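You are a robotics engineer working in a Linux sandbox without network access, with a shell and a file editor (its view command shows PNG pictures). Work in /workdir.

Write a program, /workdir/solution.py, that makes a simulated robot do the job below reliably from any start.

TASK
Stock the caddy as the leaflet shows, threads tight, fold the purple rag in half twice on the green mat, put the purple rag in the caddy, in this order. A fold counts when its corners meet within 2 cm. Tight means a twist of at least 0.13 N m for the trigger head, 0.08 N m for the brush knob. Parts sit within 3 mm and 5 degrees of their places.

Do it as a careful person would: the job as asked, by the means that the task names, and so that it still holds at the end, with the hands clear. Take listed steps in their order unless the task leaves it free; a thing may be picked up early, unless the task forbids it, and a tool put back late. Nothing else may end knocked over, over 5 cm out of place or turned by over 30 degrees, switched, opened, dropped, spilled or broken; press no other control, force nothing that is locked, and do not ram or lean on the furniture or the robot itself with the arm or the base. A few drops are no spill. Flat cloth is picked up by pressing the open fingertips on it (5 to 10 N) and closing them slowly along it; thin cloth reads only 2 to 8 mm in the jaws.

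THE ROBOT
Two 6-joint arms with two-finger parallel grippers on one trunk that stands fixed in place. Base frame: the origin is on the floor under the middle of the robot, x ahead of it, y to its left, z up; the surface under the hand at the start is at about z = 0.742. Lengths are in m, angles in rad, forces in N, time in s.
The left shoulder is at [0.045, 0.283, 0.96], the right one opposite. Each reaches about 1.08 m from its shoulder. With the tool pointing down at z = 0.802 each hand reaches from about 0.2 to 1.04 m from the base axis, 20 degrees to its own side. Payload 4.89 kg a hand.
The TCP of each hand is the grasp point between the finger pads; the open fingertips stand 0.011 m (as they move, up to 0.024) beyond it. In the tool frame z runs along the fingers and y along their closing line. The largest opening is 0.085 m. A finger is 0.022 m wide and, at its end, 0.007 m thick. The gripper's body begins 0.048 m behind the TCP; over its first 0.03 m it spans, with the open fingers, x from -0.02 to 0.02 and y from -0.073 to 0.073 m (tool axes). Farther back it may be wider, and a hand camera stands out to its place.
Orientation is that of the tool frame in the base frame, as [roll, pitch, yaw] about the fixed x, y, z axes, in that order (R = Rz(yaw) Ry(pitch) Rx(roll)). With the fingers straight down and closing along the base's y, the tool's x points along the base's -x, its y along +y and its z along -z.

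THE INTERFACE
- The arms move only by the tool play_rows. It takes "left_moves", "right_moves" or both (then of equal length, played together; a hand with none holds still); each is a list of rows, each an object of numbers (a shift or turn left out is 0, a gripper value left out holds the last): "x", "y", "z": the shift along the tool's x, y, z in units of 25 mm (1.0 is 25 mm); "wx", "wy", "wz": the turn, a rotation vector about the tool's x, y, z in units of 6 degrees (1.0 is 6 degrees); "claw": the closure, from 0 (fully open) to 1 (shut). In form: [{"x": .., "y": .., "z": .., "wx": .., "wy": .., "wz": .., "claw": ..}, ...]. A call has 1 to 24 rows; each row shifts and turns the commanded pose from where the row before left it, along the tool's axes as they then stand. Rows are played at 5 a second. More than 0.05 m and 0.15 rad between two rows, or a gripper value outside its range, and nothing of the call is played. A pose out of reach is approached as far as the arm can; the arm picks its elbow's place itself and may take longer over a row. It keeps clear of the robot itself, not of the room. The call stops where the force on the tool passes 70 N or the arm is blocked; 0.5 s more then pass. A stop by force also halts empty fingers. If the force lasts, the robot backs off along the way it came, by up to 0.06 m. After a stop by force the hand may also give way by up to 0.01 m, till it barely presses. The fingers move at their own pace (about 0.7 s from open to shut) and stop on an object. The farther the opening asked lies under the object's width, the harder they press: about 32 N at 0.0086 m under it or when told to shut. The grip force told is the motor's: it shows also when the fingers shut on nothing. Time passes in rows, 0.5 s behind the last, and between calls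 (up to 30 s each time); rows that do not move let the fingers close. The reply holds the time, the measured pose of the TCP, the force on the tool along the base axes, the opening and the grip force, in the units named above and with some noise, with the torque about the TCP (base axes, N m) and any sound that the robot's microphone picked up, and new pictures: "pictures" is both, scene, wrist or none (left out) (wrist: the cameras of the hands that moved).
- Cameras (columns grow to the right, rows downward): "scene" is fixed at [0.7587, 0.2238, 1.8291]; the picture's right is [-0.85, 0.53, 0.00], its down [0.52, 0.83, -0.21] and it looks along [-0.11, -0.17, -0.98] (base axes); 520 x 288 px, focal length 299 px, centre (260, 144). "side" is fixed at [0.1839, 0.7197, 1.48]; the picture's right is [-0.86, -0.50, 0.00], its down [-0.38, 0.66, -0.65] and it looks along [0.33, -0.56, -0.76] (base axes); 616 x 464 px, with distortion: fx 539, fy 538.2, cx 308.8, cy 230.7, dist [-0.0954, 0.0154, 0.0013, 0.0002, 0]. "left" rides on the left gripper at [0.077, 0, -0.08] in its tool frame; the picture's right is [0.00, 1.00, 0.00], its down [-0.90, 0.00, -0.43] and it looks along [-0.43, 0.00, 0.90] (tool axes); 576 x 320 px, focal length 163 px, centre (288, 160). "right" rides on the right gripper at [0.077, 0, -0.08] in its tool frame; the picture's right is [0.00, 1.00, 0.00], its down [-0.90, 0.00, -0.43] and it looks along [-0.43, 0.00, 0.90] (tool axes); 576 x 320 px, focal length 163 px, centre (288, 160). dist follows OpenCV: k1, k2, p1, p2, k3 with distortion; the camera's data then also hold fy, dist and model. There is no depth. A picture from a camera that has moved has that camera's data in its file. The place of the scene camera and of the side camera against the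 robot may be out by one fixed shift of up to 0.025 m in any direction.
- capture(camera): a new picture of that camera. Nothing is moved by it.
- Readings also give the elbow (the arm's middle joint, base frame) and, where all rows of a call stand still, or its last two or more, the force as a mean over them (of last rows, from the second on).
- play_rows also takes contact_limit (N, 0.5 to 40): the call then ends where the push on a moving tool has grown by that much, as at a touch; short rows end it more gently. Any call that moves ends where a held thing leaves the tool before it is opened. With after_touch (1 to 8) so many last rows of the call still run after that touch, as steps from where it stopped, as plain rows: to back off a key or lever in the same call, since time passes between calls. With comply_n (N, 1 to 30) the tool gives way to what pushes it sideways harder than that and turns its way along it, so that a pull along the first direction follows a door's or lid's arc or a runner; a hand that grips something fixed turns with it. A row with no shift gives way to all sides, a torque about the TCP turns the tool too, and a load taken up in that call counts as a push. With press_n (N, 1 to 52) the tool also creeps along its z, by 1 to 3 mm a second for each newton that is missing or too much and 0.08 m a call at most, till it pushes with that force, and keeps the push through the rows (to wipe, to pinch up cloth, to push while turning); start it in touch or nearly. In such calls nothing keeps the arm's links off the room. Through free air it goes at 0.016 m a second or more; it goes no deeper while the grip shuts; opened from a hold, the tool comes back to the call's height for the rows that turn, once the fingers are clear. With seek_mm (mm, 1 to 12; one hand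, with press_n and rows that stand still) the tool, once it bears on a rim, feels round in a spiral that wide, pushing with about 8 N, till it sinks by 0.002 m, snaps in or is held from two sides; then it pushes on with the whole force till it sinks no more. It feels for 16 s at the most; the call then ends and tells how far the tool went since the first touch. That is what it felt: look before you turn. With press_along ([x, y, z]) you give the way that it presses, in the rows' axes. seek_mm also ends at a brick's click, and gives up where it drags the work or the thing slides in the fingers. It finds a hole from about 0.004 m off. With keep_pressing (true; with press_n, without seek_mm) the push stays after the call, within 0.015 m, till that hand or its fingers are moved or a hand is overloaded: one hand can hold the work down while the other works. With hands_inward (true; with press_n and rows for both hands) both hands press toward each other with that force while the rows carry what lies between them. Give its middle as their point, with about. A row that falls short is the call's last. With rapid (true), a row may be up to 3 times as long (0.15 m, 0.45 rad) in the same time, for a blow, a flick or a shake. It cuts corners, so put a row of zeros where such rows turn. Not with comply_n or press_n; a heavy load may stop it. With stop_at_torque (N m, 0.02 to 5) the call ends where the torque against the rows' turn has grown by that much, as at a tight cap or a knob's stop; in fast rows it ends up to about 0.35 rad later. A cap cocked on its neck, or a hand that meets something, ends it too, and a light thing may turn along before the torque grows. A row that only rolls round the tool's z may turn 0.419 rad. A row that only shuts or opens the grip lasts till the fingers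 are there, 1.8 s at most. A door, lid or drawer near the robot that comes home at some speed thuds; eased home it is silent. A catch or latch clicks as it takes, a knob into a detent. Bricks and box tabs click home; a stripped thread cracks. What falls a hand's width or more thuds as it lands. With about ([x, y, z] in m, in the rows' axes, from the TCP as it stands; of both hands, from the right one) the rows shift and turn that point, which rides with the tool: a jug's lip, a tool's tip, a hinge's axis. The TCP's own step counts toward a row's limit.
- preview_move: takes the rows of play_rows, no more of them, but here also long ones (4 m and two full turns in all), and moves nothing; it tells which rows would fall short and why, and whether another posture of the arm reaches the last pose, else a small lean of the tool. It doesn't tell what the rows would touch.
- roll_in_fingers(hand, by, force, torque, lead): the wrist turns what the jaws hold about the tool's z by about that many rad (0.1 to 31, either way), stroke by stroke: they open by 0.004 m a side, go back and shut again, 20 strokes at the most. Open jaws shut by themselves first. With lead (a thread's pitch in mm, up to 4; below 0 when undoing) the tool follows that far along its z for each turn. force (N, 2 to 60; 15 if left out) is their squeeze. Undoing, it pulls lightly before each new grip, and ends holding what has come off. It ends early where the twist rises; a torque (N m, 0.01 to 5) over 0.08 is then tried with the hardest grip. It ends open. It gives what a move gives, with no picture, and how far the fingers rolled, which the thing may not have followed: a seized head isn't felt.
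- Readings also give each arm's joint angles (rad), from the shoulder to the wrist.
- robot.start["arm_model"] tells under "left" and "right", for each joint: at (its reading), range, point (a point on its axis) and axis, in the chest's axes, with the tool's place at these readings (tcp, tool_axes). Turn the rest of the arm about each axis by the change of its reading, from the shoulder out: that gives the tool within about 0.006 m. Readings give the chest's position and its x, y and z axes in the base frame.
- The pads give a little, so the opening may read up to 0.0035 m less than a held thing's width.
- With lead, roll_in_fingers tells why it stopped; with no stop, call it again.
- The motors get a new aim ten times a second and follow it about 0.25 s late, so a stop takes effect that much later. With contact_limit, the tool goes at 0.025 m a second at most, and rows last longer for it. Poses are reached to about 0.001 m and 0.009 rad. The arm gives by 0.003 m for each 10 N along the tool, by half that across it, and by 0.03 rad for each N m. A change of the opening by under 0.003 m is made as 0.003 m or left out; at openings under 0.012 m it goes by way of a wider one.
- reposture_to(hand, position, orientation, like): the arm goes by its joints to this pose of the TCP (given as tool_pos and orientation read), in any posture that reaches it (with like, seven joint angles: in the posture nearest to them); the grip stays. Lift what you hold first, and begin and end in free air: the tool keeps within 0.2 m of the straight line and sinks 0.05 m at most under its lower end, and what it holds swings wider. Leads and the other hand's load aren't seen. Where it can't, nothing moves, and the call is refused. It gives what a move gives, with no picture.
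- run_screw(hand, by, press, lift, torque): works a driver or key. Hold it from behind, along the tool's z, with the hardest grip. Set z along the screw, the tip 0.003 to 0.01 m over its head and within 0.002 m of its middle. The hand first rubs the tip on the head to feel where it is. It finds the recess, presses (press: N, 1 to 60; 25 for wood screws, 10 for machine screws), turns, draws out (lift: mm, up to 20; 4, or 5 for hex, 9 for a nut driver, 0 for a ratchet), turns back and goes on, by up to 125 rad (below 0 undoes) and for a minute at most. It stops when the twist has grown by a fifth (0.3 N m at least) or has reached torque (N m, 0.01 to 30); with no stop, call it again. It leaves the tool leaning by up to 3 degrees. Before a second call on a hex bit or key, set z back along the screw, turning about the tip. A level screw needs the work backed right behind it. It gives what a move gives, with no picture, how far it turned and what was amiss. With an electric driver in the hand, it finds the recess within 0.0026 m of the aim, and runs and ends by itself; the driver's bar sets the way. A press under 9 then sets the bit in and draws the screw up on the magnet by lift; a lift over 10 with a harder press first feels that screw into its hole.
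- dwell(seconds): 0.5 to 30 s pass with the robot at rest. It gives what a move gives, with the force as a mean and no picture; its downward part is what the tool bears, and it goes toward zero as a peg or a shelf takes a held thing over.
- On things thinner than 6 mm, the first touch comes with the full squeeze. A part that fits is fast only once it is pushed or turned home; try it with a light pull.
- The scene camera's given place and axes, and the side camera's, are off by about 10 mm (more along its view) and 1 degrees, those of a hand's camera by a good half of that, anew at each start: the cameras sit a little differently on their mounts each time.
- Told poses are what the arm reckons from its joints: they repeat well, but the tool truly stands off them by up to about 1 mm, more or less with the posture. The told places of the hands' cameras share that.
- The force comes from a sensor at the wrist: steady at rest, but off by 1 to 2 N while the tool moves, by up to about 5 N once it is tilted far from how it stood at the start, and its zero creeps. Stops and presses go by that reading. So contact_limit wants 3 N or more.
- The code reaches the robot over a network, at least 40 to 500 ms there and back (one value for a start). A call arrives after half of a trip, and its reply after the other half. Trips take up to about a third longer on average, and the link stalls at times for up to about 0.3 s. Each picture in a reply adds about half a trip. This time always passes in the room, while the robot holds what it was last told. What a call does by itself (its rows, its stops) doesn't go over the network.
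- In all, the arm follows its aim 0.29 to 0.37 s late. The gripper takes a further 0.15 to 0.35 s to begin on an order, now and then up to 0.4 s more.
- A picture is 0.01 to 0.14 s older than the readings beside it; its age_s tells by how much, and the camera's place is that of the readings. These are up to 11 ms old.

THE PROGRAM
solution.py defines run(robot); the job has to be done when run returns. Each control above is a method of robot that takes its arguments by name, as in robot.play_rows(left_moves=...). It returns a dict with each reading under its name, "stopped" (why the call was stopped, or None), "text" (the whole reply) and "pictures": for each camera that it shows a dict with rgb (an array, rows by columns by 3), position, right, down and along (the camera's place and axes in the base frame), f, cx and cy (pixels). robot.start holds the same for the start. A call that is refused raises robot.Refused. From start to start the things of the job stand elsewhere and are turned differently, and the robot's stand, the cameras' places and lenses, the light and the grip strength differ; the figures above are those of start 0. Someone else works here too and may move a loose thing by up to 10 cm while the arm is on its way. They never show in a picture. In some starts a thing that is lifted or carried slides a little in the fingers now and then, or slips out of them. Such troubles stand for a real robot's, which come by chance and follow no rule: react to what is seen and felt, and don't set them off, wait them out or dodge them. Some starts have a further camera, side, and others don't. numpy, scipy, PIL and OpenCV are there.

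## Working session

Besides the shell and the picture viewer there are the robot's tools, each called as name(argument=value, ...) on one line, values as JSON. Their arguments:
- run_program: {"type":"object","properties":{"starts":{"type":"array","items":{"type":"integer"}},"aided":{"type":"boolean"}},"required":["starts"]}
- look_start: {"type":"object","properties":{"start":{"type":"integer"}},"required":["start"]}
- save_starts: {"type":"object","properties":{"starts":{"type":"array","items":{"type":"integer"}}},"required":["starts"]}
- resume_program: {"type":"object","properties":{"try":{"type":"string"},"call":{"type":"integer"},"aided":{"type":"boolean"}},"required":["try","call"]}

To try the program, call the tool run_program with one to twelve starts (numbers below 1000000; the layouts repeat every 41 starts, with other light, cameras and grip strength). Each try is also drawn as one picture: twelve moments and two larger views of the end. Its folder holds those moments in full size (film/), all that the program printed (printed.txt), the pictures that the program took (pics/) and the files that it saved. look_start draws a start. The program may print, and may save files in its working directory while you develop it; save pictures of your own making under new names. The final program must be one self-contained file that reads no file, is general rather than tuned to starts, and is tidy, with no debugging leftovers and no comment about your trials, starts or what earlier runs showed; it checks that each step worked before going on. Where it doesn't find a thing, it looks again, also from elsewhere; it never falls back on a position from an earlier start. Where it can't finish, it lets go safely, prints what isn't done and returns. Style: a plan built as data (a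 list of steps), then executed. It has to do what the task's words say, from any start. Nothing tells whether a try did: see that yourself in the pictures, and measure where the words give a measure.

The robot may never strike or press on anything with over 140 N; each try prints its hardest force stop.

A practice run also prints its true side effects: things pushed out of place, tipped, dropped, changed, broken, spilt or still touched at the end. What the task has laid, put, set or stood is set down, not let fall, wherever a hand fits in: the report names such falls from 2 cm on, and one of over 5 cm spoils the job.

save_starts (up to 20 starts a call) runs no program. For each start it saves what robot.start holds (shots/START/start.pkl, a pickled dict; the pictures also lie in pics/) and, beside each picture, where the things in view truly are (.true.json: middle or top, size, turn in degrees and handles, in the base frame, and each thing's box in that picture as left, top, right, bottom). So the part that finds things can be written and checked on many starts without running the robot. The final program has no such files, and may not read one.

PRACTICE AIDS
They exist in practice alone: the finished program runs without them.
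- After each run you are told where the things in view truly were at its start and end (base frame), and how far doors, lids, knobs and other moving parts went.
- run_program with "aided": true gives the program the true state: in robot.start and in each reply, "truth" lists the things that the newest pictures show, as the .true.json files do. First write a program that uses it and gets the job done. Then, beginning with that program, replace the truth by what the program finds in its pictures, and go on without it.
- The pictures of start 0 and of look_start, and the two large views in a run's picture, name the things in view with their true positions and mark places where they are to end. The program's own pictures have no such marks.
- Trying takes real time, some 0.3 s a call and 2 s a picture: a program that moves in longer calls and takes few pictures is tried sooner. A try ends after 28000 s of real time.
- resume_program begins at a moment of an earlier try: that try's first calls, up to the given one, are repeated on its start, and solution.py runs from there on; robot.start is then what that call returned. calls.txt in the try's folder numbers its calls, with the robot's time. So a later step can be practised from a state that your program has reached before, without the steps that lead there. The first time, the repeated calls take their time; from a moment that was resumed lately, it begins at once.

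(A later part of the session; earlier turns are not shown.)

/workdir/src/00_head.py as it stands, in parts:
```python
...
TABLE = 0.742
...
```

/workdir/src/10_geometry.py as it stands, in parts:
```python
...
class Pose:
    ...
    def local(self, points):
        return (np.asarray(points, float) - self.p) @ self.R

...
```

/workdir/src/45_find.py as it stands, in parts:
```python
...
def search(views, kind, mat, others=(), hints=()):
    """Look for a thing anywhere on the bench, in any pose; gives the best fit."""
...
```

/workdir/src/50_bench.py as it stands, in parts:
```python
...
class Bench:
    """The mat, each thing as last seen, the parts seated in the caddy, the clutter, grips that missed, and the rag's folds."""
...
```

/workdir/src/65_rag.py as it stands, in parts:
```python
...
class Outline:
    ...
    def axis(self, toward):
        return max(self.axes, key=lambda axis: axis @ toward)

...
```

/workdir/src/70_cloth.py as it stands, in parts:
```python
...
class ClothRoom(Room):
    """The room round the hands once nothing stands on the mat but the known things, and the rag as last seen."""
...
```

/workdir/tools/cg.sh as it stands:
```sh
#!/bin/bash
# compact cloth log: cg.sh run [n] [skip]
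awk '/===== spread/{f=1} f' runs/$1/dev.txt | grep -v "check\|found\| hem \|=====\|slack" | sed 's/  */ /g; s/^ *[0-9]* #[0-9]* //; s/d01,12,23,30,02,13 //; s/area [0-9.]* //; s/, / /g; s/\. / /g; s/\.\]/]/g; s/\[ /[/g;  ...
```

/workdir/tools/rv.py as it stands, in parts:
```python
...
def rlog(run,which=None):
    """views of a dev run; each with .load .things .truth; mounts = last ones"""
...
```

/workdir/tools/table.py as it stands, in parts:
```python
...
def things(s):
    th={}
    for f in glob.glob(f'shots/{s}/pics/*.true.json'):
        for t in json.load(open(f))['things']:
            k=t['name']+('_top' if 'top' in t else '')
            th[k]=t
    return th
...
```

```bash
cd /workdir; for s in 221 224 230 238 216 228; do echo "== $s"; tools/cg.sh 027_start$s 24; done | cut -c1-200
```

```text
== 221
v26 rag [0.828 -0.132] open 0.41 top 53 [102 59 225 157 126 226] cz [2 40 2 2] | m [201 222 118 174] [276 292] 1.092 
v26 spread [0.706 -0.161] -0.00 NONE | pinch r w 7.7 dz 4.7
v28 rag [0.664 -0.171] open 0.5 top 46 [101 82 263 187 154 263] cz [2 15 2 6]
v28 spread [0.706 -0.161] -0.00 left tw-90 ln5 c0.6 at [0.777 -0.128] right tw0 ln5 c0.0 at [0.622 -0.301] | pinch l w 5.9 dz 1.3 | pinch r w 6.5 dz 1.3
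v30 rag [0.701 -0.155] open 1.0 top 8 [279 293 271 295 401 403] cz [2 2 2 4] | m [302 298 276 280] [276 292] 0.982 
v32 rag [0.7 -0.155] open 1.0 top 8 [279 293 271 295 401 403] cz [2 2 2 4] | m [300 296 276 280] [276 292] 0.989 
v32 fold [-1 -0.009 0 ] left tw0 ln6 c0.0 at [0.835 -0.027] right tw0 ln6 c0.0 at [0.841 -0.279] | pinch l w 0.0 dz 1.9
v32 TROUBLE the left hand didn't get hold of the rag
v37 rag [0.707 -0.152] open 0.98 top 16 [277 294 272 286 398 400] cz [2 2 2 5] | m [290 296 276 278] [276 292] 0.999 
v37 fold [-1 0.013 0 ] left tw180 ln12 c0.7 at [0.844 -0.03 ] right tw0 ln6 c0.0 at [0.837 -0.279] | pinch l w 6.8 dz 2.6 | pinch r w 0.0 dz 2.0
v37 TROUBLE the right hand didn't get hold of the rag
v42 rag [0.714 -0.151] open 0.98 top 21 [279 282 274 290 398 397] cz [2 2 2 3] | m [292 284 276 280] [276 292] 0.996 
v42 fold [-1 -0.022 0 ] left tw0 ln6 c0.0 at [0.841 -0.025] right tw0 ln6 c0.0 at [0.848 -0.277] | pinch l w 8.7 dz 2.7 | pinch r w 0.0 dz 1.8
v42 TROUBLE the right hand didn't get hold of the rag
v47 rag [0.719 -0.15 ] open 0.99 top 11 [279 292 274 288 401 400] cz [2 2 2 2] | m [292 294 278 280] [276 292] 0.99 
v47 fold [-1 -0.016 0 ] left tw0 ln6 c0.0 at [0.847 -0.021] right tw0 ln6 c0.0 at [0.858 -0.275] | pinch l w 5.3 dz 2.5 | Traceback (most recent call last): | "solution.py" line 2410 in run | main_run
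== 224
v20 rag [0.817 -0.069] open 0.37 top 54 [100 53 200 144 113 211] cz [2 38 2 2] | m [211 218 125 127] [276 292] 1.109 
v20 spread [0.708 -0.17] -0.00 NONE | pinch l w 8.5 dz 7.1
v22 rag [0.636 -0.187] open 0.47 top 57 [133 145 261 150 203 266] cz [2 0 2 2]
v24 rag [0.637 -0.185] open 0.47 top 57 [133 145 261 150 203 266] cz [2 0 2 2]
v24 spread [0.708 -0.17] -0.00 left tw-90 ln5 c0.6 at [0.769 -0.137] right tw0 ln5 c0.0 at [0.602 -0.291] | pinch l w 6.0 dz 1.7 | pinch r w 0.0 dz 2.2
v24 TROUBLE the right hand didn't get hold of the rag
v29 rag [0.641 -0.184] open 0.49 top 57 [133 166 260 153 211 270] cz [2 0 3 2]
v29 spread [0.708 -0.17] -0.00 left tw45 ln5 c0.4 at [0.763 -0.127] right tw0 ln5 c0.0 at [0.619 -0.303] | pinch l w 0.0 dz 2.4
v29 TROUBLE the left hand didn't get hold of the rag
v34 rag [0.641 -0.186] open 0.5 top 55 [133 174 264 157 214 276] cz [2 0 3 2]
v34 spread [0.708 -0.17] -0.00 left tw45 ln5 c0.4 at [0.767 -0.124] right tw0 ln5 c0.0 at [0.627 -0.306] | pinch l w 2.5 dz 2.4 | pinch r w 2.7 dz 2.0
v36 rag [0.71 -0.155] open 0.99 top 16 [278 296 270 285 405 394] cz [2 2 8 2] | m [286 300 277 280] [276 292] 0.983 
v36 spread [0.708 -0.17] -0.00 left tw0 ln5 c0.0 at [0.584 -0.021] right tw0 ln5 c0.0 at [0.56 -0.264] | pinch l w 3.5 dz 2.0 | pinch r w 5.5 dz 1.8
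v38 rag [0.711 -0.171] open 0.99 top 12 [273 293 278 294 404 400] cz [12 11 4 2] | m [298 300 278 280] [276 292] 0.99 
v40 rag [0.711 -0.172] open 0.99 top 12 [273 293 278 294 404 400] cz [12 11 4 2] | m [298 300 278 282] [276 292] 0.988 
v40 fold [-1 -0.008 0 ] left tw0 ln12 c0.5 at [0.843 -0.039] right tw0 ln6 c0.0 at [0.851 -0.296] | pinch l w 8.0 dz 4.5 | Traceback (most recent call last): | "solution.py" line 2410 in run | main_ru
== 230
v17 rag [0.777 -0.086] open 0.42 top 51 [108 46 194 137 125 207] cz [2 17 2 2] | m [229 224 114 143] [276 292] 1.155 
v17 spread [0.657 -0.19] -0.00 left tw0 ln5 c0.0 at [0.818 0.005] right tw0 ln5 c0.0 at [0.67 -0.124] | pinch l w 6.5 dz 1.8 | pinch r w 7.3 dz 2.4
v19 rag [0.768 -0.186] open 0.64 top 29 [187 277 270 259 101 402] cz [9 2 12 9]
v21 rag [0.767 -0.186] open 0.64 top 29 [187 277 270 259 101 402] cz [9 2 12 9] | m [270 96 304 281] [276 292] 0.967 
v21 spread [0.657 -0.19] -0.00 left tw0 ln5 c0.0 at [0.77 -0.003] right tw0 ln5 c0.0 at [0.601 -0.166] | pinch l w 4.1 dz 1.8 | pinch r w 3.5 dz 1.9
v23 rag [0.658 -0.193] open 1.0 top 16 [278 291 275 295 401 404] cz [4 2 15 10] | m [298 296 276 278] [276 292] 0.996 
v25 rag [0.659 -0.192] open 1.0 top 16 [278 291 275 295 401 404] cz [4 2 15 10] | m [300 296 278 274] [276 292] 0.994 
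v25 fold [-1 0.003 0 ] left tw0 ln6 c0.0 at [0.792 -0.064] right tw0 ln6 c0.0 at [0.794 -0.318] | pinch l w 2.4 dz 3.0 | pinch r w 5.9 dz 2.1 | drag -14 -4 | drag -12 -2
v29 rag [0.595 -0.191] open 0.51 top 17 [279 7 270 8 276 273] cz [3 2 6 9] | m [148 150 276 274] [149 276] 0.983
v31 rag [0.595 -0.19 ] open 0.51 top 17 [279 7 270 8 276 273] cz [3 2 6 9] | m [148 148 276 278] [149 276] 0.986
v31 fold [0.012 1 -0 ] right tw0 ln9 c0.0 at [0.569 -0.318] | STOPPED stopped in row 6 (right hand): the held thing left the tool | pinch r w 28.4 dz 2.2 | drag -12 4
v34 rag [0.593 -0.2 ] open 0.52 top 14 [278 7 271 7 276 273] cz [3 2 7 9] | m [274 276 148 148] [139 148] 0.964
v36 TROUBLE the corners don't meet
v41 rag [0.594 -0.2 ] open 0.52 top 14 [278 7 271 7 276 273] cz [3 2 7 9] | m [150 150 278 276] [149 276] 0.97
v41 fold [0.003 1 -0 ] right tw0 ln9 c0.0 at [0.569 -0.326] | pinch r w 8.9 dz 2.9 | drag -18 2
v44 rag [0.592 -0.141] open 0.26 top 30 [24 17 14 7 13 19] cz [2 25 15 6] | m [140 138 146 148] [139 150] 0.978
v47 rag [0.583 -0.144] open 0.26 top 30 [24 17 14 7 13 19] cz [2 25 15 6]
v49 rag [0.593 -0.141] open 0.26 top 30 [24 17 14 7 13 19] cz [2 25 15 6] | m [140 136 148 148] [139 150] 0.983
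v49 stow left tw0 ln13 c0.0 at [0.549 -0.091] left tw0 ln12 c0.0 at [0.631 0.273] | pinch l w 12.4 dz 6.4 | Traceback (most recent call last): | "solution.py" line 2410 in run | main_run(robot) | | "s
== 238
v19 rag [0.768 -0.195] open 0.43 top 54 [104 59 260 185 135 255] cz [2 37 2 4] | m [196 253 110 171] [276 292] 1.106 
v19 spread [0.658 -0.23] -0.00 NONE | pinch r w 6.7 dz 6.2
v21 rag [0.599 -0.258] open 0.48 top 48 [170 137 260 132 186 294] cz [2 -26 2 4]
v23 rag [0.593 -0.246] open 0.48 top 48 [170 137 260 132 186 294] cz [2 -26 2 4]
v23 spread [0.658 -0.23] -0.00 left tw-90 ln7 c0.8 at [0.715 -0.227] right tw0 ln5 c0.0 at [0.532 -0.364] | pinch l w 5.3 dz 2.7 | pinch r w 0.0 dz 2.1
v23 TROUBLE the right hand didn't get hold of the rag
v28 rag [0.598 -0.243] open 0.51 top 47 [169 159 264 139 193 301] cz [2 -26 3 2]
v28 spread [0.658 -0.23] -0.00 left tw45 ln5 c0.6 at [0.712 -0.215] right tw0 ln5 c0.0 at [0.548 -0.376] | pinch l w 0.0 dz 2.9
v28 TROUBLE the left hand didn't get hold of the rag
v33 rag [0.599 -0.242] open 0.52 top 47 [172 163 267 142 195 306] cz [2 -26 3 2]
v33 spread [0.658 -0.23] -0.00 left tw-90 ln7 c0.8 at [0.726 -0.221] right tw0 ln5 c0.0 at [0.551 -0.377] | pinch l w 5.9 dz 2.7 | pinch r w 0.0 dz 1.9
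v33 TROUBLE the right hand didn't get hold of the rag
v38 rag [0.601 -0.237] open 0.53 top 46 [172 159 262 147 183 313] cz [2 -26 2 3]
v38 spread [0.658 -0.23] -0.00 left tw45 ln5 c0.6 at [0.722 -0.209] right tw0 ln5 c0.0 at [0.556 -0.367] | pinch l w 0.0 dz 2.9
v38 TROUBLE the left hand didn't get hold of the rag
v43 rag [0.604 -0.236] open 0.54 top 45 [171 169 266 152 186 317] cz [2 -27 2 2]
v43 spread [0.658 -0.23] -0.00 left tw45 ln5 c0.6 at [0.726 -0.207] right tw0 ln5 c0.0 at [0.562 -0.372] | pinch l w 0.0 dz 2.9
v43 TROUBLE the left hand didn't get hold of the rag
v48 rag [0.606 -0.235] open 0.55 top 44 [171 177 268 154 188 320] cz [2 -28 2 2]
v48 spread [0.658 -0.23] -0.00 left tw45 ln5 c0.6 at [0.728 -0.204] right tw0 ln5 c0.0 at [0.565 -0.375] | pinch l w 1.7 dz 2.8 | pinch r w 6.7 dz 2.1 | STOPPED stopped in row 4 (left hand): the held 
v48 TROUBLE the rag slipped from the left hand | END real 1293 cpu 132
== 216
v16 rag [0.747 -0.123] open 0.42 top 54 [98 71 246 184 132 249] cz [2 40 2 3] | m [149 163 227 174] [276 292] 1.031 
v16 spread [0.658 -0.242] 0.00 left tw-90 ln11 c1.1 at [0.867 -0.078] right tw0 ln5 c0.0 at [0.722 -0.234] | pinch l w 3.6 dz 4.2 | pinch r w 3.9 dz 4.1 | STOPPED stopped in row 8 (right hand): the he
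v16 TROUBLE the rag slipped from the right hand
v21 rag [0.673 -0.224] open 0.37 top 34 [159 65 267 274 101 245] cz [18 4 21 2]
v23 rag [0.637 -0.248] open 0.37 top 34 [159 65 267 274 101 245] cz [18 4 21 2]
v23 spread [0.658 -0.242] 0.00 left tw0 ln16 c1.0 at [0.773 -0.23 ] right tw0 ln5 c0.0 at [0.493 -0.267] | pinch l w 4.4 dz 4.0 | pinch r w 3.9 dz 4.9
v25 rag [0.78 -0.283] open 0.68 top 42 [256 95 256 277 256 332] cz [5 2 36 7]
v27 rag [0.768 -0.267] open 0.68 top 42 [256 95 256 277 256 332] cz [5 2 36 7] | m [284 118 260 268] [276 292] 1.042 
v27 spread [0.658 -0.242] 0.00 left tw0 ln11 c0.5 at [0.816 -0.11 ] right tw0 ln5 c0.0 at [0.84 -0.36] | pinch l w 8.8 dz 3.7 | pinch r w 3.9 dz 4.2
v29 rag [0.724 -0.28 ] open 0.75 top 26 [273 152 243 265 243 382] cz [5 2 18 6]
v31 rag [0.722 -0.275] open 0.75 top 26 [273 152 243 265 243 382] cz [5 2 18 6] | m [273 183 277 274] [276 292] 0.956 
v31 spread [0.658 -0.242] 0.00 left tw0 ln5 c0.0 at [0.568 -0.195] right tw0 ln5 c0.0 at [0.637 -0.421] | pinch l w 4.7 dz 2.4 | Traceback (most recent call last): | "solution.py" line 2410 in run | m
== 228
v19 rag [0.766 -0.116] open 0.37 top 54 [100 53 199 144 114 209] cz [2 38 2 2] | m [209 217 123 125] [276 292] 1.115 
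v19 spread [0.658 -0.219] 0.00 left tw45 ln7 c0.9 at [0.861 -0.071] right tw0 ln5 c0.0 at [0.73 -0.211] | pinch l w 5.3 dz 4.1 | pinch r w 6.5 dz 3.1
v21 rag [0.658 -0.205] open 0.94 top 28 [277 294 258 266 399 374] cz [4 3 8 2] | m [289 297 261 277] [276 292] 0.97 
v21 spread [0.658 -0.219] 0.00 left tw0 ln5 c0.0 at [0.528 -0.078] right tw0 ln5 c0.0 at [0.516 -0.319] | pinch l w 4.7 dz 2.2 | pinch r w 20.8 dz 0.5
v23 rag [0.661 -0.217] open 1.0 top 13 [274 293 277 292 403 400] cz [13 11 4 2] | m [298 298 278 276] [276 292] 0.994 
v25 rag [0.66 -0.217] open 1.0 top 13 [274 293 277 292 403 400] cz [13 11 4 2] | m [298 298 276 276] [276 292] 0.998 
v25 fold [-1 -0.002 0 ] left tw0 ln6 c0.0 at [0.792 -0.089] right tw0 ln6 c0.0 at [0.8 -0.341] | pinch l w 6.5 dz 3.4 | pinch r w 2.8 dz 5.2 | drag -14 -6 | drag -12 -6
v29 rag [0.597 -0.215] open 0.5 top 16 [271 4 276 5 273 274] cz [5 7 3 2] | m [148 150 278 280] [149 276] 0.983 | m [148 150 276 278] [149 276] 0.99
v31 fold [-0.002 1 0 ] right tw0 ln9 c0.0 at [0.572 -0.342] | pinch r w 8.1 dz 3.4 | drag -12 2
v34 rag [0.594 -0.153] open 0.26 top 32 [7 13 23 7 17 12] cz [6 13 20 2] | m [140 136 149 153] [139 149] 0.98
v37 rag [0.592 -0.15 ] open 0.26 top 32 [7 13 23 7 17 12] cz [6 13 20 2]
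v39 rag [0.595 -0.152] open 0.26 top 32 [7 13 23 7 17 12] cz [6 13 20 2] | m [142 136 149 155] [139 149] 0.963
v39 stow right tw0 ln13 c0.0 at [0.55 -0.103] right tw0 ln12 c0.0 at [0.575 0.114] | pinch r w 9.6 dz 7.9
v43 rag [0.622 0.172] open 0.25 top 40 [7 15 25 6 21 13] cz [10 16 30 7] | m [157 159 152 144] [142 142] 0.979 | END real 1261 cpu 110
```

```bash
cd /workdir; for s in 218 207 217 235 243 206; do echo "== $s"; tools/cg.sh 027_start$s 17; done | cut -c1-200
```

```text
== 218
v23 rag [0.614 -0.017] open 0.37 top 54 [100 53 200 144 113 211] cz [2 38 2 2] | m [201 218 137 123] [276 292] 1.084 
v23 spread [0.58 -0.078] -0.00 left tw0 ln5 c0.0 at [0.719 0.002] right tw0 ln5 c0.0 at [0.581 -0.112] | pinch l w 6.8 dz 2.8 | pinch r w 2.8 dz 3.7
v25 rag [0.574 -0.061] open 1.0 top 10 [276 295 272 293 404 400] cz [6 3 8 2] | m [298 299 276 279] [276 292] 0.981 
v27 rag [0.573 -0.061] open 1.0 top 10 [276 295 272 293 404 400] cz [6 3 8 2] | m [298 299 276 278] [276 292] 0.983 
v27 fold [-0.998 0.069 0 ] left tw180 ln6 c0.5 at [0.712 0.054] right tw0 ln6 c0.0 at [0.706 -0.198] | pinch l w 4.7 dz 3.9 | pinch r w 6.5 dz 3.4 | drag -13 -2 | drag -14 1
v31 rag [0.508 -0.044] open 0.52 top 20 [274 21 267 21 254 287] cz [5 3 12 18] | m [145 147 296 282] [149 277] 0.981
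v31 TROUBLE the corners don't meet
v36 rag [0.51 -0.044] open 0.52 top 20 [274 21 267 21 254 287] cz [5 3 12 18] | m [149 145 281 297] [276 292] 0.979 
v36 TROUBLE the rag no longer lies ready
v38 rag [0.51 -0.044] open 0.52 top 20 [274 21 267 21 254 287] cz [5 3 12 18] | m [148 145 280 297] [276 292] 0.976 
v38 spread [0.58 -0.078] -0.00 left tw180 ln5 c0.2 at [0.581 0.065] right tw0 ln5 c0.0 at [0.564 -0.176] | STOPPED stopped in row 6 (left hand): the held thing left the tool | pinch l w 24.8 dz 4.1 | 
v40 rag [0.583 -0.197] open 0.39 top 37 [245 58 257 22 245 252] cz [21 2 16 18]
v42 rag [0.589 -0.197] open 0.39 top 37 [245 58 257 22 245 252] cz [21 2 16 18] | m [209 259 140 141] [276 292] 0.949 
v42 spread [0.58 -0.078] -0.00 left tw0 ln5 c0.0 at [0.473 -0.15 ] right tw0 ln5 c0.0 at [0.619 -0.306] | pinch l w 7.1 dz 7.1 | pinch r w 5.3 dz 6.5
v44 rag [0.623 -0.06 ] open 0.6 top 34 [269 271 274 32 277 290] cz [23 2 15 4] | m [148 229 280 193] [276 292] 1.105 
v44 spread [0.58 -0.078] -0.00 left tw0 ln5 c0.0 at [0.748 0.052] right tw0 ln5 c0.0 at [0.722 -0.19 ] | pinch l w 4.3 dz 4.4 | Traceback (most recent call last): | "solution.py" line 2410 in run | ma
== 207
v19 rag [0.635 -0.093] open 0.4 top 54 [99 60 250 176 115 256] cz [2 39 2 3] | m [121 155 205 205] [276 292] 1.127 
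v19 spread [0.63 -0.129] -0.00 left tw0 ln5 c0.0 at [0.753 -0.055] right tw0 ln5 c0.0 at [0.594 -0.193] | pinch l w 4.7 dz 2.3 | pinch r w 4.5 dz 1.9
v21 rag [0.627 -0.127] open 1.0 top 6 [278 296 270 294 402 402] cz [3 2 2 2] | m [296 294 278 280] [276 292] 0.987 
v23 rag [0.627 -0.127] open 1.0 top 6 [278 296 270 294 402 402] cz [3 2 2 2] | m [296 294 276 278] [276 292] 0.995 
v23 fold [-1 0.003 0 ] left tw0 ln6 c0.0 at [0.759 -0.002] right tw0 ln6 c0.0 at [0.763 -0.254] | pinch l w 3.2 dz 3.6 | pinch r w 4.5 dz 1.3 | drag -12 -2 | drag -14 0
v27 rag [0.564 -0.124] open 0.51 top 16 [278 10 276 13 274 280] cz [2 2 10 15] | m [150 148 278 276] [148 277] 0.994
v29 rag [0.565 -0.125] open 0.51 top 16 [278 10 276 13 274 280] cz [2 2 10 15] | m [152 150 280 280] [148 277] 0.971
v29 fold [0.01 1 -0 ] right tw0 ln9 c0.0 at [0.537 -0.254] | pinch r w 8.5 dz 3.1 | drag -12 6
v32 rag [0.562 -0.065] open 0.27 top 27 [17 12 4 6 11 13] cz [2 19 12 8] | m [142 136 150 150] [140 151] 0.968
v35 rag [0.561 -0.065] open 0.27 top 27 [17 12 4 6 11 13] cz [2 19 12 8]
v37 rag [0.562 -0.066] open 0.27 top 27 [17 12 4 6 11 13] cz [2 19 12 8] | m [144 136 150 150] [140 151] 0.971
v37 stow right tw0 ln13 c0.0 at [0.516 -0.015] right tw0 ln12 c0.0 at [0.509 0.154] | pinch r w 9.2 dz 8.2
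v41 rag [0.546 0.219] open 0.26 top 36 [26 14 4 21 22 18] cz [7 25 11 7] | m [143 167 147 153] [142 142] 0.973
v41 TROUBLE the rag doesn't lie folded in the caddy
v47 rag [0.546 0.219] open 0.26 top 36 [26 14 4 21 22 18] cz [7 25 11 7] | m [141 168 147 153] [142 142] 0.973
v49 rag [0.552 0.219] open 0.26 top 36 [26 14 4 21 22 18] cz [7 25 11 7] | m [160 156 143 162] [140 151] 0.999
v49 TROUBLE the rag no longer lies folded
== 217
v19 rag [0.613 -0.091] open 0.42 top 50 [95 79 253 184 126 261] cz [2 37 2 2] | m [187 249 151 140] [276 292] 1.052 
v19 spread [0.55 -0.29] -0.00 left tw0 ln5 c0.0 at [0.743 -0.081] right tw0 ln5 c0.0 at [0.562 -0.195] | pinch l w 3.6 dz 2.1 | pinch r w 4.8 dz 3.5
v21 rag [0.539 -0.29 ] open 1.0 top 7 [278 293 272 297 403 404] cz [2 2 2 7] | m [301 294 278 279] [276 292] 0.984 
v21 spread [0.55 -0.29] -0.00 left tw0 ln5 c0.0 at [0.676 -0.164] right tw0 ln5 c0.0 at [0.682 -0.404] | pinch l w 7.2 dz 2.1 | pinch r w 4.0 dz 2.3
v23 rag [0.546 -0.295] open 1.0 top 8 [279 296 272 296 402 406] cz [2 2 2 8] | m [300 297 278 280] [276 292] 0.984 
v23 spread [0.55 -0.29] -0.00 left tw0 ln5 c0.0 at [0.404 -0.175] right tw135 ln5 c0.4 at [0.411 -0.429] | pinch l w 4.0 dz 1.7 | pinch r w 3.6 dz 2.1
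v25 rag [0.56 -0.299] open 1.0 top 12 [270 291 277 295 399 403] cz [12 8 2 2] | m [301 296 277 281] [276 292] 0.992 
v27 rag [0.561 -0.298] open 1.0 top 12 [270 291 277 295 399 403] cz [12 8 2 2] | m [301 296 276 280] [276 292] 0.996 
v27 fold [-0.999 -0.051 0 ] NONE
v27 TROUBLE the hands can't get at the rag's edge
v29 rag [0.56 -0.299] open 1.0 top 12 [270 291 277 295 399 403] cz [12 8 2 2] | m [301 296 278 280] [276 292] 0.991 
v29 spread [0.55 -0.29] -0.00 left tw0 ln5 c0.0 at [0.694 -0.171] right tw0 ln5 c0.0 at [0.704 -0.411] | pinch l w 7.2 dz 2.5 | pinch r w 4.4 dz 2.2
v31 rag [0.549 -0.296] open 1.0 top 9 [272 294 278 297 403 403] cz [9 5 2 2] | m [300 296 278 280] [276 292] 0.985 
v31 spread [0.55 -0.29] -0.00 left tw0 ln5 c0.0 at [0.408 -0.174] right tw135 ln5 c0.4 at [0.413 -0.428] | pinch l w 4.0 dz 2.1 | pinch r w 3.2 dz 2.4 | Traceback (most recent call last): | "solution.
== 235
v16 rag [0.687 0.022] open 0.46 top 53 [104 59 259 193 141 259] cz [2 25 2 3] | m [225 252 113 160] [276 292] 1.127 
v16 spread [0.628 -0.09] -0.00 left tw0 ln5 c0.0 at [0.792 0.073] right tw0 ln5 c0.0 at [0.658 -0.102] | pinch l w 3.7 dz 2.0 | pinch r w 6.9 dz 1.9
v18 rag [0.626 -0.09 ] open 1.0 top 10 [277 294 271 295 406 398] cz [3 2 7 2] | m [296 298 278 278] [276 292] 0.983 
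v20 rag [0.627 -0.09 ] open 1.0 top 10 [277 294 271 295 406 398] cz [3 2 7 2] | m [294 298 278 278] [276 292] 0.986 
v20 fold [-1 0.003 0 ] left tw0 ln8 c0.3 at [0.755 0.037] right tw0 ln6 c0.0 at [0.767 -0.218] | pinch l w 3.2 dz 3.7 | pinch r w 7.1 dz 1.5 | drag -14 -2 | drag -10 -2
v24 rag [0.564 -0.088] open 0.51 top 16 [278 14 270 14 274 274] cz [2 2 16 16] | m [150 148 278 278] [148 278] 0.978
v26 rag [0.564 -0.089] open 0.51 top 16 [278 14 270 14 274 274] cz [2 2 16 16] | m [150 150 278 278] [148 278] 0.977
v26 fold [0.003 1 -0 ] right tw0 ln9 c0.0 at [0.54 -0.216] | pinch r w 7.1 dz 2.8 | drag -16 6
v29 rag [0.56 -0.033] open 0.26 top 29 [22 9 5 8 13 14] cz [2 20 13 9] | m [137 138 147 152] [139 150] 0.962
v32 rag [0.558 -0.027] open 0.26 top 29 [22 9 5 8 13 14] cz [2 20 13 9]
v34 rag [0.56 -0.033] open 0.26 top 29 [22 9 5 8 13 14] cz [2 20 13 9] | m [137 137 149 153] [139 150] 0.961
v34 stow left tw0 ln13 c0.0 at [0.514 0.013] left tw0 ln12 c0.0 at [0.544 0.39 ] | pinch l w 9.2 dz 7.2
v38 rag [0.615 0.365] open 0.24 top 34 [23 11 7 5 12 18] cz [7 28 18 12]
v38 TROUBLE the rag doesn't lie folded in the caddy
v44 rag [0.614 0.365] open 0.24 top 34 [23 11 7 5 12 18] cz [7 28 18 12]
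v46 rag [0.616 0.366] open 0.24 top 34 [23 11 7 5 12 18] cz [7 28 18 12] | m [172 155 145 142] [139 150] 0.967
v46 TROUBLE the rag no longer lies folded
== 243
v52 rag [0.671 -0.157] open 0.41 top 48 [93 97 219 160 131 237] cz [2 35 2 2] | m [191 155 227 132] [276 292] 1.044 
v52 spread [0.631 -0.181] 0.00 left tw-90 ln5 c0.6 at [0.794 -0.121] right tw0 ln5 c0.0 at [0.647 -0.265] | pinch l w 8.0 dz 1.6 | pinch r w 4.4 dz 2.2
v54 rag [0.624 -0.177] open 0.96 top 30 [277 278 261 288 389 391] cz [2 2 2 2] | m [292 278 268 274] [276 292] 0.989 
v56 rag [0.624 -0.176] open 0.96 top 30 [277 278 261 288 389 391] cz [2 2 2 2] | m [292 280 268 276] [276 292] 0.988 
v56 fold [-1 -0.004 0 ] left tw0 ln6 c0.0 at [0.759 -0.053] right tw0 ln6 c0.0 at [0.75 -0.297] | pinch l w 2.8 dz 2.2 | pinch r w 3.6 dz 3.3 | drag -10 -4 | drag -2 -6
v60 rag [0.561 -0.173] open 0.51 top 15 [278 10 268 14 274 272] cz [2 2 11 15] | m [150 148 278 276] [143 272] 0.97
v62 rag [0.562 -0.172] open 0.51 top 15 [278 10 268 14 274 272] cz [2 2 11 15] | m [148 150 276 274] [143 272] 0.979
v62 fold [0.004 1 -0 ] right tw0 ln9 c0.0 at [0.537 -0.301] | pinch r w 8.0 dz 3.3 | drag -10 2
v65 rag [0.559 -0.114] open 0.26 top 28 [15 9 7 9 10 7] cz [2 17 12 11] | m [138 138 150 152] [138 149] 0.961
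v68 rag [0.556 -0.113] open 0.26 top 28 [15 9 7 9 10 7] cz [2 17 12 11]
v70 rag [0.559 -0.114] open 0.26 top 28 [15 9 7 9 10 7] cz [2 17 12 11] | m [138 138 150 152] [138 149] 0.961
v70 stow left tw0 ln13 c0.0 at [0.514 -0.065] left tw0 ln12 c0.0 at [0.538 0.037] | pinch l w 8.8 dz 7.0 | Traceback (most recent call last): | "solution.py" line 2410 in run | main_run(robot) | | "so
== 206
v16 rag [0.718 -0.069] open 0.37 top 54 [100 53 199 144 114 209] cz [2 38 2 2] | m [207 218 129 123] [276 292] 1.111 
v16 spread [0.64 -0.19] 0.00 left tw0 ln7 c0.3 at [0.821 -0.047] right tw0 ln5 c0.0 at [0.68 -0.163] | pinch l w 6.4 dz 3.4 | pinch r w 6.1 dz 3.1
v18 rag [0.636 -0.176] open 0.97 top 19 [277 288 236 263 401 348] cz [3 3 4 2] | m [291 292 256 276] [276 292] 1.017 
v18 spread [0.64 -0.19] 0.00 left tw0 ln5 c0.0 at [0.5 -0.054] right tw0 ln5 c0.0 at [0.502 -0.295] | pinch l w 5.2 dz 2.3 | pinch r w 3.5 dz 2.3
v20 rag [0.644 -0.192] open 1.0 top 13 [275 292 275 293 402 400] cz [13 11 4 13] | m [298 298 280 276] [276 292] 0.995 
v22 rag [0.643 -0.191] open 1.0 top 13 [275 292 275 293 402 400] cz [13 11 4 13] | m [300 298 278 278] [276 292] 0.995 
v22 fold [-1 -0.001 0 ] left tw0 ln6 c0.0 at [0.775 -0.064] right tw0 ln6 c0.0 at [0.782 -0.318] | pinch l w 4.3 dz 3.4 | pinch r w 2.9 dz 5.2 | drag -8 0 | drag -12 -2
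v26 rag [0.581 -0.191] open 0.52 top 16 [274 11 277 10 276 275] cz [9 9 3 5] | m [150 150 278 282] [150 278] 0.99 | m [150 152 276 282] [150 278] 0.983
v28 fold [-0.001 1 0 ] right tw0 ln9 c0.0 at [0.555 -0.321] | pinch r w 8.1 dz 4.2 | drag -12 4
v31 rag [0.576 -0.133] open 0.26 top 36 [4 16 17 10 18 11] cz [9 13 17 5] | m [140 142 152 154] [140 151] 0.966
v34 rag [0.575 -0.129] open 0.26 top 36 [4 16 17 10 18 11] cz [9 13 17 5]
v36 rag [0.576 -0.134] open 0.26 top 36 [4 16 17 10 18 11] cz [9 13 17 5] | m [142 138 154 154] [140 151] 0.975
v36 stow left tw0 ln13 c0.0 at [0.528 -0.084] left tw0 ln12 c0.0 at [0.73 0.301] | pinch l w 13.3 dz 7.1 | Traceback (most recent call last): | "solution.py" line 2410 in run | main_run(robot) | | "so
```

```bash
cd /workdir; grep -h "LAP" runs/027*/dev.txt | tr '\n' ';'; echo; python - <<'E'
import glob,re,collections
for run in ('021','022','023','024','025','026','027'):
    st=collections.defaultdict(list)
    for f in sorted(glob.glob(f'runs/{run}_*/dev.txt')):
        cur=None
        for l in open(f):
            if '=====' in l: cur=l.split('===== ')[1].strip()
            m=re.search(r'pinch (\w+) w ([\d.]+) dz ([-\d.]+)',l)
            if m: st[cur].append((f.split('start')[1].split('/')[0],float(m[2]),float(m[3])))
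    for k,v in st.items(): print(run,k[:24],len(v),'fail',[(s,dz) for s,w,dz in v if w<1.2],'wide',[(s,w) for s,w,dz in v if w>16])
E
python - <<'E'
import json,glob
d=json.load(open(sorted(glob.glob('/workdir/shots/5/pics/*.true.json'))[0])); d=d['things'] if isinstance(d,dict) else d
print([t for t in d if 'rag' in t['name']])
E
grep -n "def gripper_shape" -A22 src/30_shapes.py src/35_models.py | cut -c1-190
```

```text
 172 #55 v14 LAP 0 real 556; 205 #68 v17 LAP 0 real 628; 188 #54 v14 LAP 0 real 614; 217 #68 v17 LAP 0 real 608; 229 #73 v21 LAP 0 real 646; 284 #93 v24 LAP 0 real 717; 241 #78 v18 LAP 0 real 667; 206 #68 v17 LAP 0 real 606; 205 #65 v15 LAP 0 real 597; 190 #60 v14 LAP 0 real 565; 191 #63 v17 LAP 0 real 594; 366 #124 v50 LAP 0 real 859;
026 spread the rag on the ma 105 fail [('166', 3.1), ('169', 6.6), ('173', 4.4), ('173', 4.2), ('173', 3.4), ('173', 3.2), ('177', 4.5), ('177', 4.4), ('180', 3.1), ('180', 43.3), ('180', 44.0), ('182', 4.5), ('183', 4.3), ('183', 0.1), ('184', 4.0), ('186', 5.1), ('186', 3.8), ('186', 4.1), ('186', 4.3), ('189', 4.9), ('189', 4.4)] wide [('169', 25.5)]
026 fold the rag the first t 16 fail [('177', 2.5)] wide []
026 fold the rag the second  5 fail [] wide []
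026 put the rag in the caddy 3 fail [] wide []
027 spread the rag on the ma 65 fail [('224', 2.2), ('224', 2.4), ('238', 2.1), ('238', 2.9), ('238', 1.9), ('238', 2.9), ('238', 2.9)] wide [('218', 24.8), ('228', 20.8)]
027 fold the rag the first t 21 fail [('221', 1.9), ('221', 2.0), ('221', 1.8)] wide []
027 fold the rag the second  7 fail [] wide [('230', 28.4)]
027 put the rag in the caddy 6 fail [] wide []
[{'name': 'purple rag', 'centre': [0.799, -0.168, 0.761], 'corners': [[0.706, -0.187, 0.745], [0.765, -0.275, 0.744], [0.93, -0.142, 0.763], [0.849, -0.076, 0.746]], 'top_z': 0.796, 'own_corners': [[0.771, -0.162, 0.744], [0.736, -0.249, 0.78], [0.765, -0.275, 0.744], [0.914, -0.141, 0.744]], 'lies_open': 0.37, 'box': [138, 159, 214, 218]}]
```

```bash
cd /workdir; export OMP_NUM_THREADS=1; cat tools/t35.py; sed -n 20,40p tools/rv.py
```

```text
# close-ups of the rag with true corners: run:view ...
exec(open('tools/rv.py').read().split("if __name__")[0])
ims=[]
for a in sys.argv[2:]:
    run,ids=a.split(':'); ids=[int(i) for i in ids.split(',')]; b,V=rlog(run,ids)
    for i in ids:
        v=V[i]; t=v.truth['purple rag']; C=np.array(t['own_corners']); c=np.array(t['centre']); sc=2.2; h=(90,75)
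        im=overlay(v,[],c,h,sc); U=(v.project(C)-v.project(c)+h)*sc
        for j,u in enumerate(U): u=tuple(int(k) for k in u); cv2.circle(im,u,3,(255,255,0),1); cv2.putText(im,str(j),u,0,.4,(255,255,0))
        ims.append(label(im,'%s %d z%s'%(run[-3:],i,((C[:,2]-TABLE)*1000).round().astype(int))))
save(ims,int(sys.argv[1]))
if __name__=='__main__':
    # rv.py cols mode run:i,j ...   mode: load | true | all | raw | lab
    cols,mode=int(sys.argv[1]),sys.argv[2]; ims=[]
    for a in sys.argv[3:]:
        run,ids=a.split(':'); ids=[int(i) for i in ids.split(',')]; b,V=rlog(run,ids)
        for i in ids:
            v=V[i]
            if mode in('load','true'): ims.append(label(overlay(v,[truepose(v) if mode=='true' else v.load],v.tool([0,0,0.025]),(75,85),2.2),a.split(':')[0]+' %d'%i))
            else: ims.append(label(overlay(v,list(v.things.values()) if mode=='all' else [],None,(288,160),1.3 if cols<3 else 0.9,mode=='lab'),run+' %d'%i))
    save(ims,cols)
```

```bash
cd /workdir; export OMP_NUM_THREADS=1; python tools/t35.py 3 027_start207:37,40,41 027_start235:34,36,38 027_start218:27,28,31
```

```text
(no output)
```

View /workdir/view/a.png

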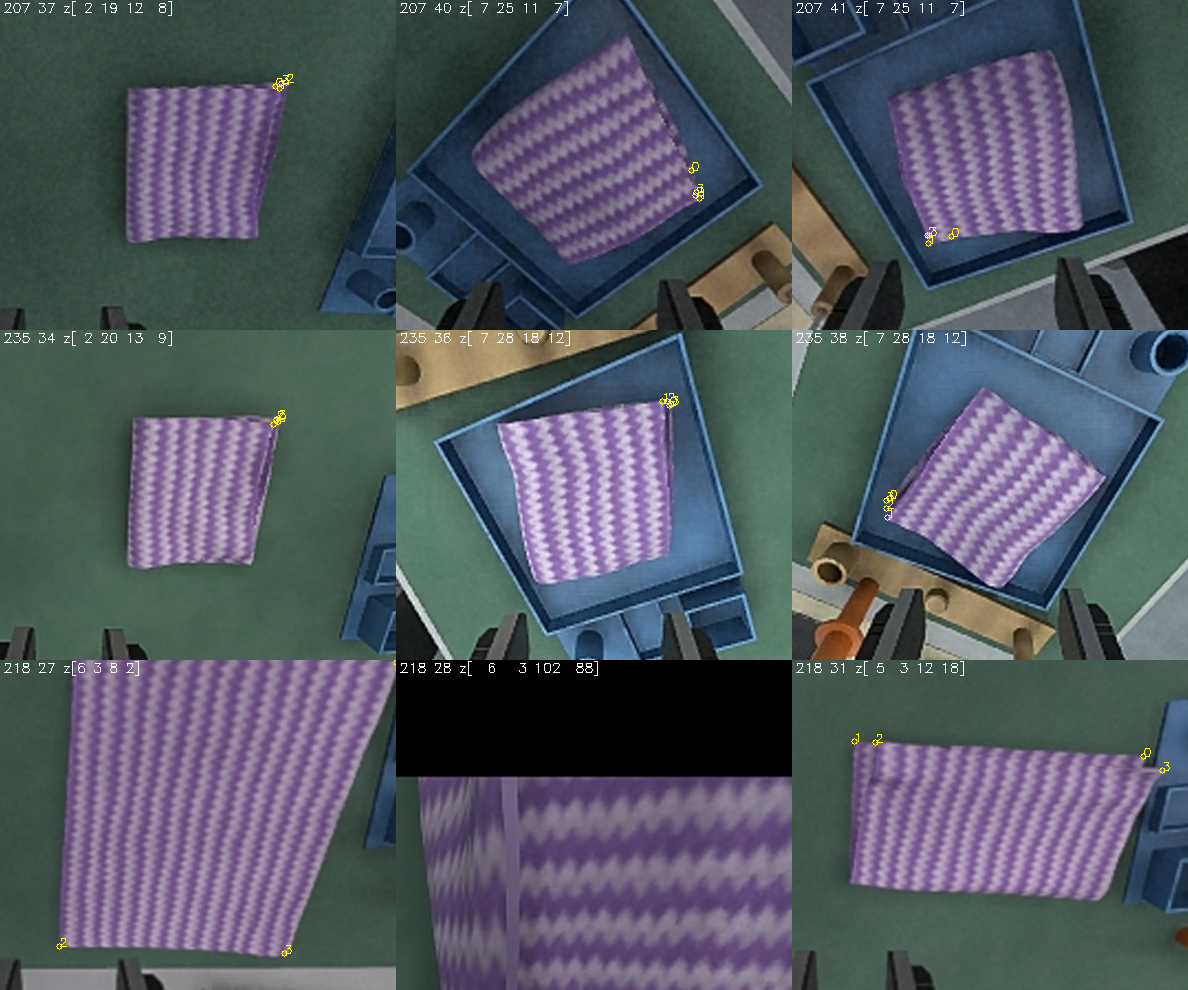

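```bash
cd /workdir; export OMP_NUM_THREADS=1; cat > tools/t36.py <<'E'
exec(open('tools/rv.py').read().split("if __name__")[0])
for a in sys.argv[1:]:
    run,ids=a.split(':'); ids=[int(i) for i in ids.split(',')]; b,V=rlog(run,ids)
    for i in ids:
        v=V[i]; C=np.array(v.truth['purple rag']['own_corners']); print(run[-3:],i,v.arm.side[0],' '.join('(%d,%d,%d)'%tuple(p) for p in ((C-[0,0,TABLE])*1000).round()),'tip',((v.tool([0,0,.024])-[0,0,TABLE])*1000).round(),v.tool.axis.round(2))
E
python tools/t36.py 027_start218:27,28,29,31 027_start221:32,37,42,47; cat > tools/t37.py <<'E'
exec(open('tools/rv.py').read().split("if __name__")[0])
b,V=rlog('027_start217',[19]); v=V[19]; bench=Bench(b); bench.mat=v.mat; bench.things=v.things; bench.clutter=b.clutter; bench.rag=None
room=ClothRoom(bench); L=bench.mat.local(room.known); print({k.name:bench.mat.local(s.middle).round(2) for k,s in bench.things.items()})
c=bench.mat.local(room.clutter); import collections
g=collections.defaultdict(float)
for p in c: k=(round(p[0]/.04)*4,round(p[1]/.04)*4); g[k]=max(g[k],p[2])
for x in range(36,-32,-4): print('%3d'%x,' '.join('%2d'%(g[(x,y)]*100) if (x,y) in g else ' .' for y in range(68,-72,-4)))
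E
python tools/t37.py
```

```text
218 27 r (434,87,6) (417,-189,3) (712,-207,8) (727,65,2) tip [ 574. -191.  266.] [ 0.  0. -1.]
218 28 l (448,88,6) (431,-189,3) (569,-189,102) (592,77,88) tip [590.  65.  91.] [ 0.29 -0.02 -0.96]
218 29 r (448,88,6) (431,-189,3) (570,-189,102) (592,77,88) tip [ 574. -188.   89.] [ 0.29 -0.03 -0.96]
218 31 r (442,86,5) (429,-188,3) (429,-168,12) (454,98,18) tip [ 503. -185.  267.] [-0.   -0.01 -1.  ]
221 32 r (554,-16,2) (560,-295,2) (853,-284,2) (849,-13,4) tip [ 700. -284.  265.] [-0. -0. -1.]
221 37 r (567,-9,2) (560,-286,2) (854,-285,2) (853,-13,5) tip [ 700. -285.  267.] [-0.  0. -1.]
221 42 r (569,-14,2) (577,-293,2) (859,-287,2) (859,-13,3) tip [ 707. -281.  265.] [ 0. -0. -1.]
221 47 r (574,-12,2) (577,-291,2) (869,-284,2) (862,-10,2) tip [ 714. -281.  265.] [ 0.   -0.01 -1.  ]
{'caddy': array([0.04, 0.24, 0.02]), 'rack': array([-0.  ,  0.41,  0.03]), 'roller handle': array([0.15, 0.2 , 0.08]), 'dip tube': array([0.12, 0.33, 0.08]), 'trigger head': array([0.11, 0.35, 0.15]), 'bottle': array([0.12, 0.33, 0.07]), 'brush': array([0.14, 0.26, 0.03]), 'brush knob': array([0.14, 0.26, 0.05]), 'lint roll': array([0.15, 0.2 , 0.12]), 'roll cover': array([0.15, 0.2 , 0.12])}
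 36  .  .  .  .  .  .  .  .  .  . 20 20 20 21 21 21 22 22 22 22 23 23  .  .  .  .  .  .  .  .  .  6  6  4  .
 32  .  .  .  .  .  .  .  .  .  . 13 13 14 14 14 14 15 15 15 15 16 16  .  .  .  .  .  .  . 16 16  . 16  .  .
 28  .  .  .  .  .  .  .  .  .  .  6  6  7  8  8  8  8  8  8  9  9  9  .  .  .  .  .  .  .  .  .  . 16  .  .
 24  3  .  .  .  .  .  .  .  .  .  .  .  0  0  0  2  2  3  1  2  4  2  .  .  .  .  .  .  . 10 10 10  5  .  .
 20  .  .  .  .  .  .  .  .  .  .  .  .  .  .  .  .  .  .  .  .  .  .  .  .  .  .  .  .  . 10 10 10  8  .  .
 16  .  .  .  .  .  .  .  .  .  .  .  .  .  .  .  .  .  .  .  .  .  .  .  .  .  .  .  .  . 10 10 10  8  .  .
 12  .  8  8  9  5  .  .  .  .  .  .  .  .  .  .  .  .  .  .  .  .  .  .  .  .  .  .  .  .  .  .  .  1  .  .
  8  3  8  8  9  .  .  .  .  .  .  .  .  .  .  .  .  .  .  .  .  .  .  .  .  .  .  .  .  .  .  .  .  .  .  .
  4  .  .  1  1  .  .  .  .  .  .  .  .  .  .  .  .  .  .  .  .  .  .  .  .  .  .  .  .  .  .  .  .  .  .  .
  0  .  2  1  2  2  .  .  .  .  .  .  .  .  .  .  .  .  .  .  .  .  .  .  .  .  .  .  .  .  .  1  0  1  .  .
 -4  .  .  1  2  2  .  .  .  .  .  .  .  .  .  .  .  .  .  .  .  .  .  .  .  .  .  .  .  .  .  0  1  1  .  .
 -8  2  1  2  2  .  .  .  .  .  .  .  .  .  .  .  .  .  .  .  .  .  .  .  .  .  .  .  .  .  .  1  0  .  .  .
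-12  2  .  2  2  2  .  .  .  .  .  .  .  .  .  .  .  .  .  .  .  .  .  .  .  .  .  .  .  .  .  0  1  .  .  .
-16  .  .  2  2  2  .  .  .  .  .  .  .  .  .  .  .  .  .  .  .  .  .  .  .  .  .  .  .  .  .  1  .  .  .  .
-20  .  .  .  .  .  .  .  .  .  .  .  .  .  .  .  .  .  .  .  .  .  .  .  .  .  .  .  .  .  .  .  .  .  .  .
-24  .  .  . 16 16  .  . 19  .  .  .  .  .  .  .  .  .  .  .  .  .  .  .  .  .  .  .  .  .  .  .  .  .  .  .
-28  .  .  .  .  .  .  .  .  .  .  .  .  .  .  .  .  .  .  .  .  .  .  .  .  .  .  .  .  .  .  .  .  .  .  .
```

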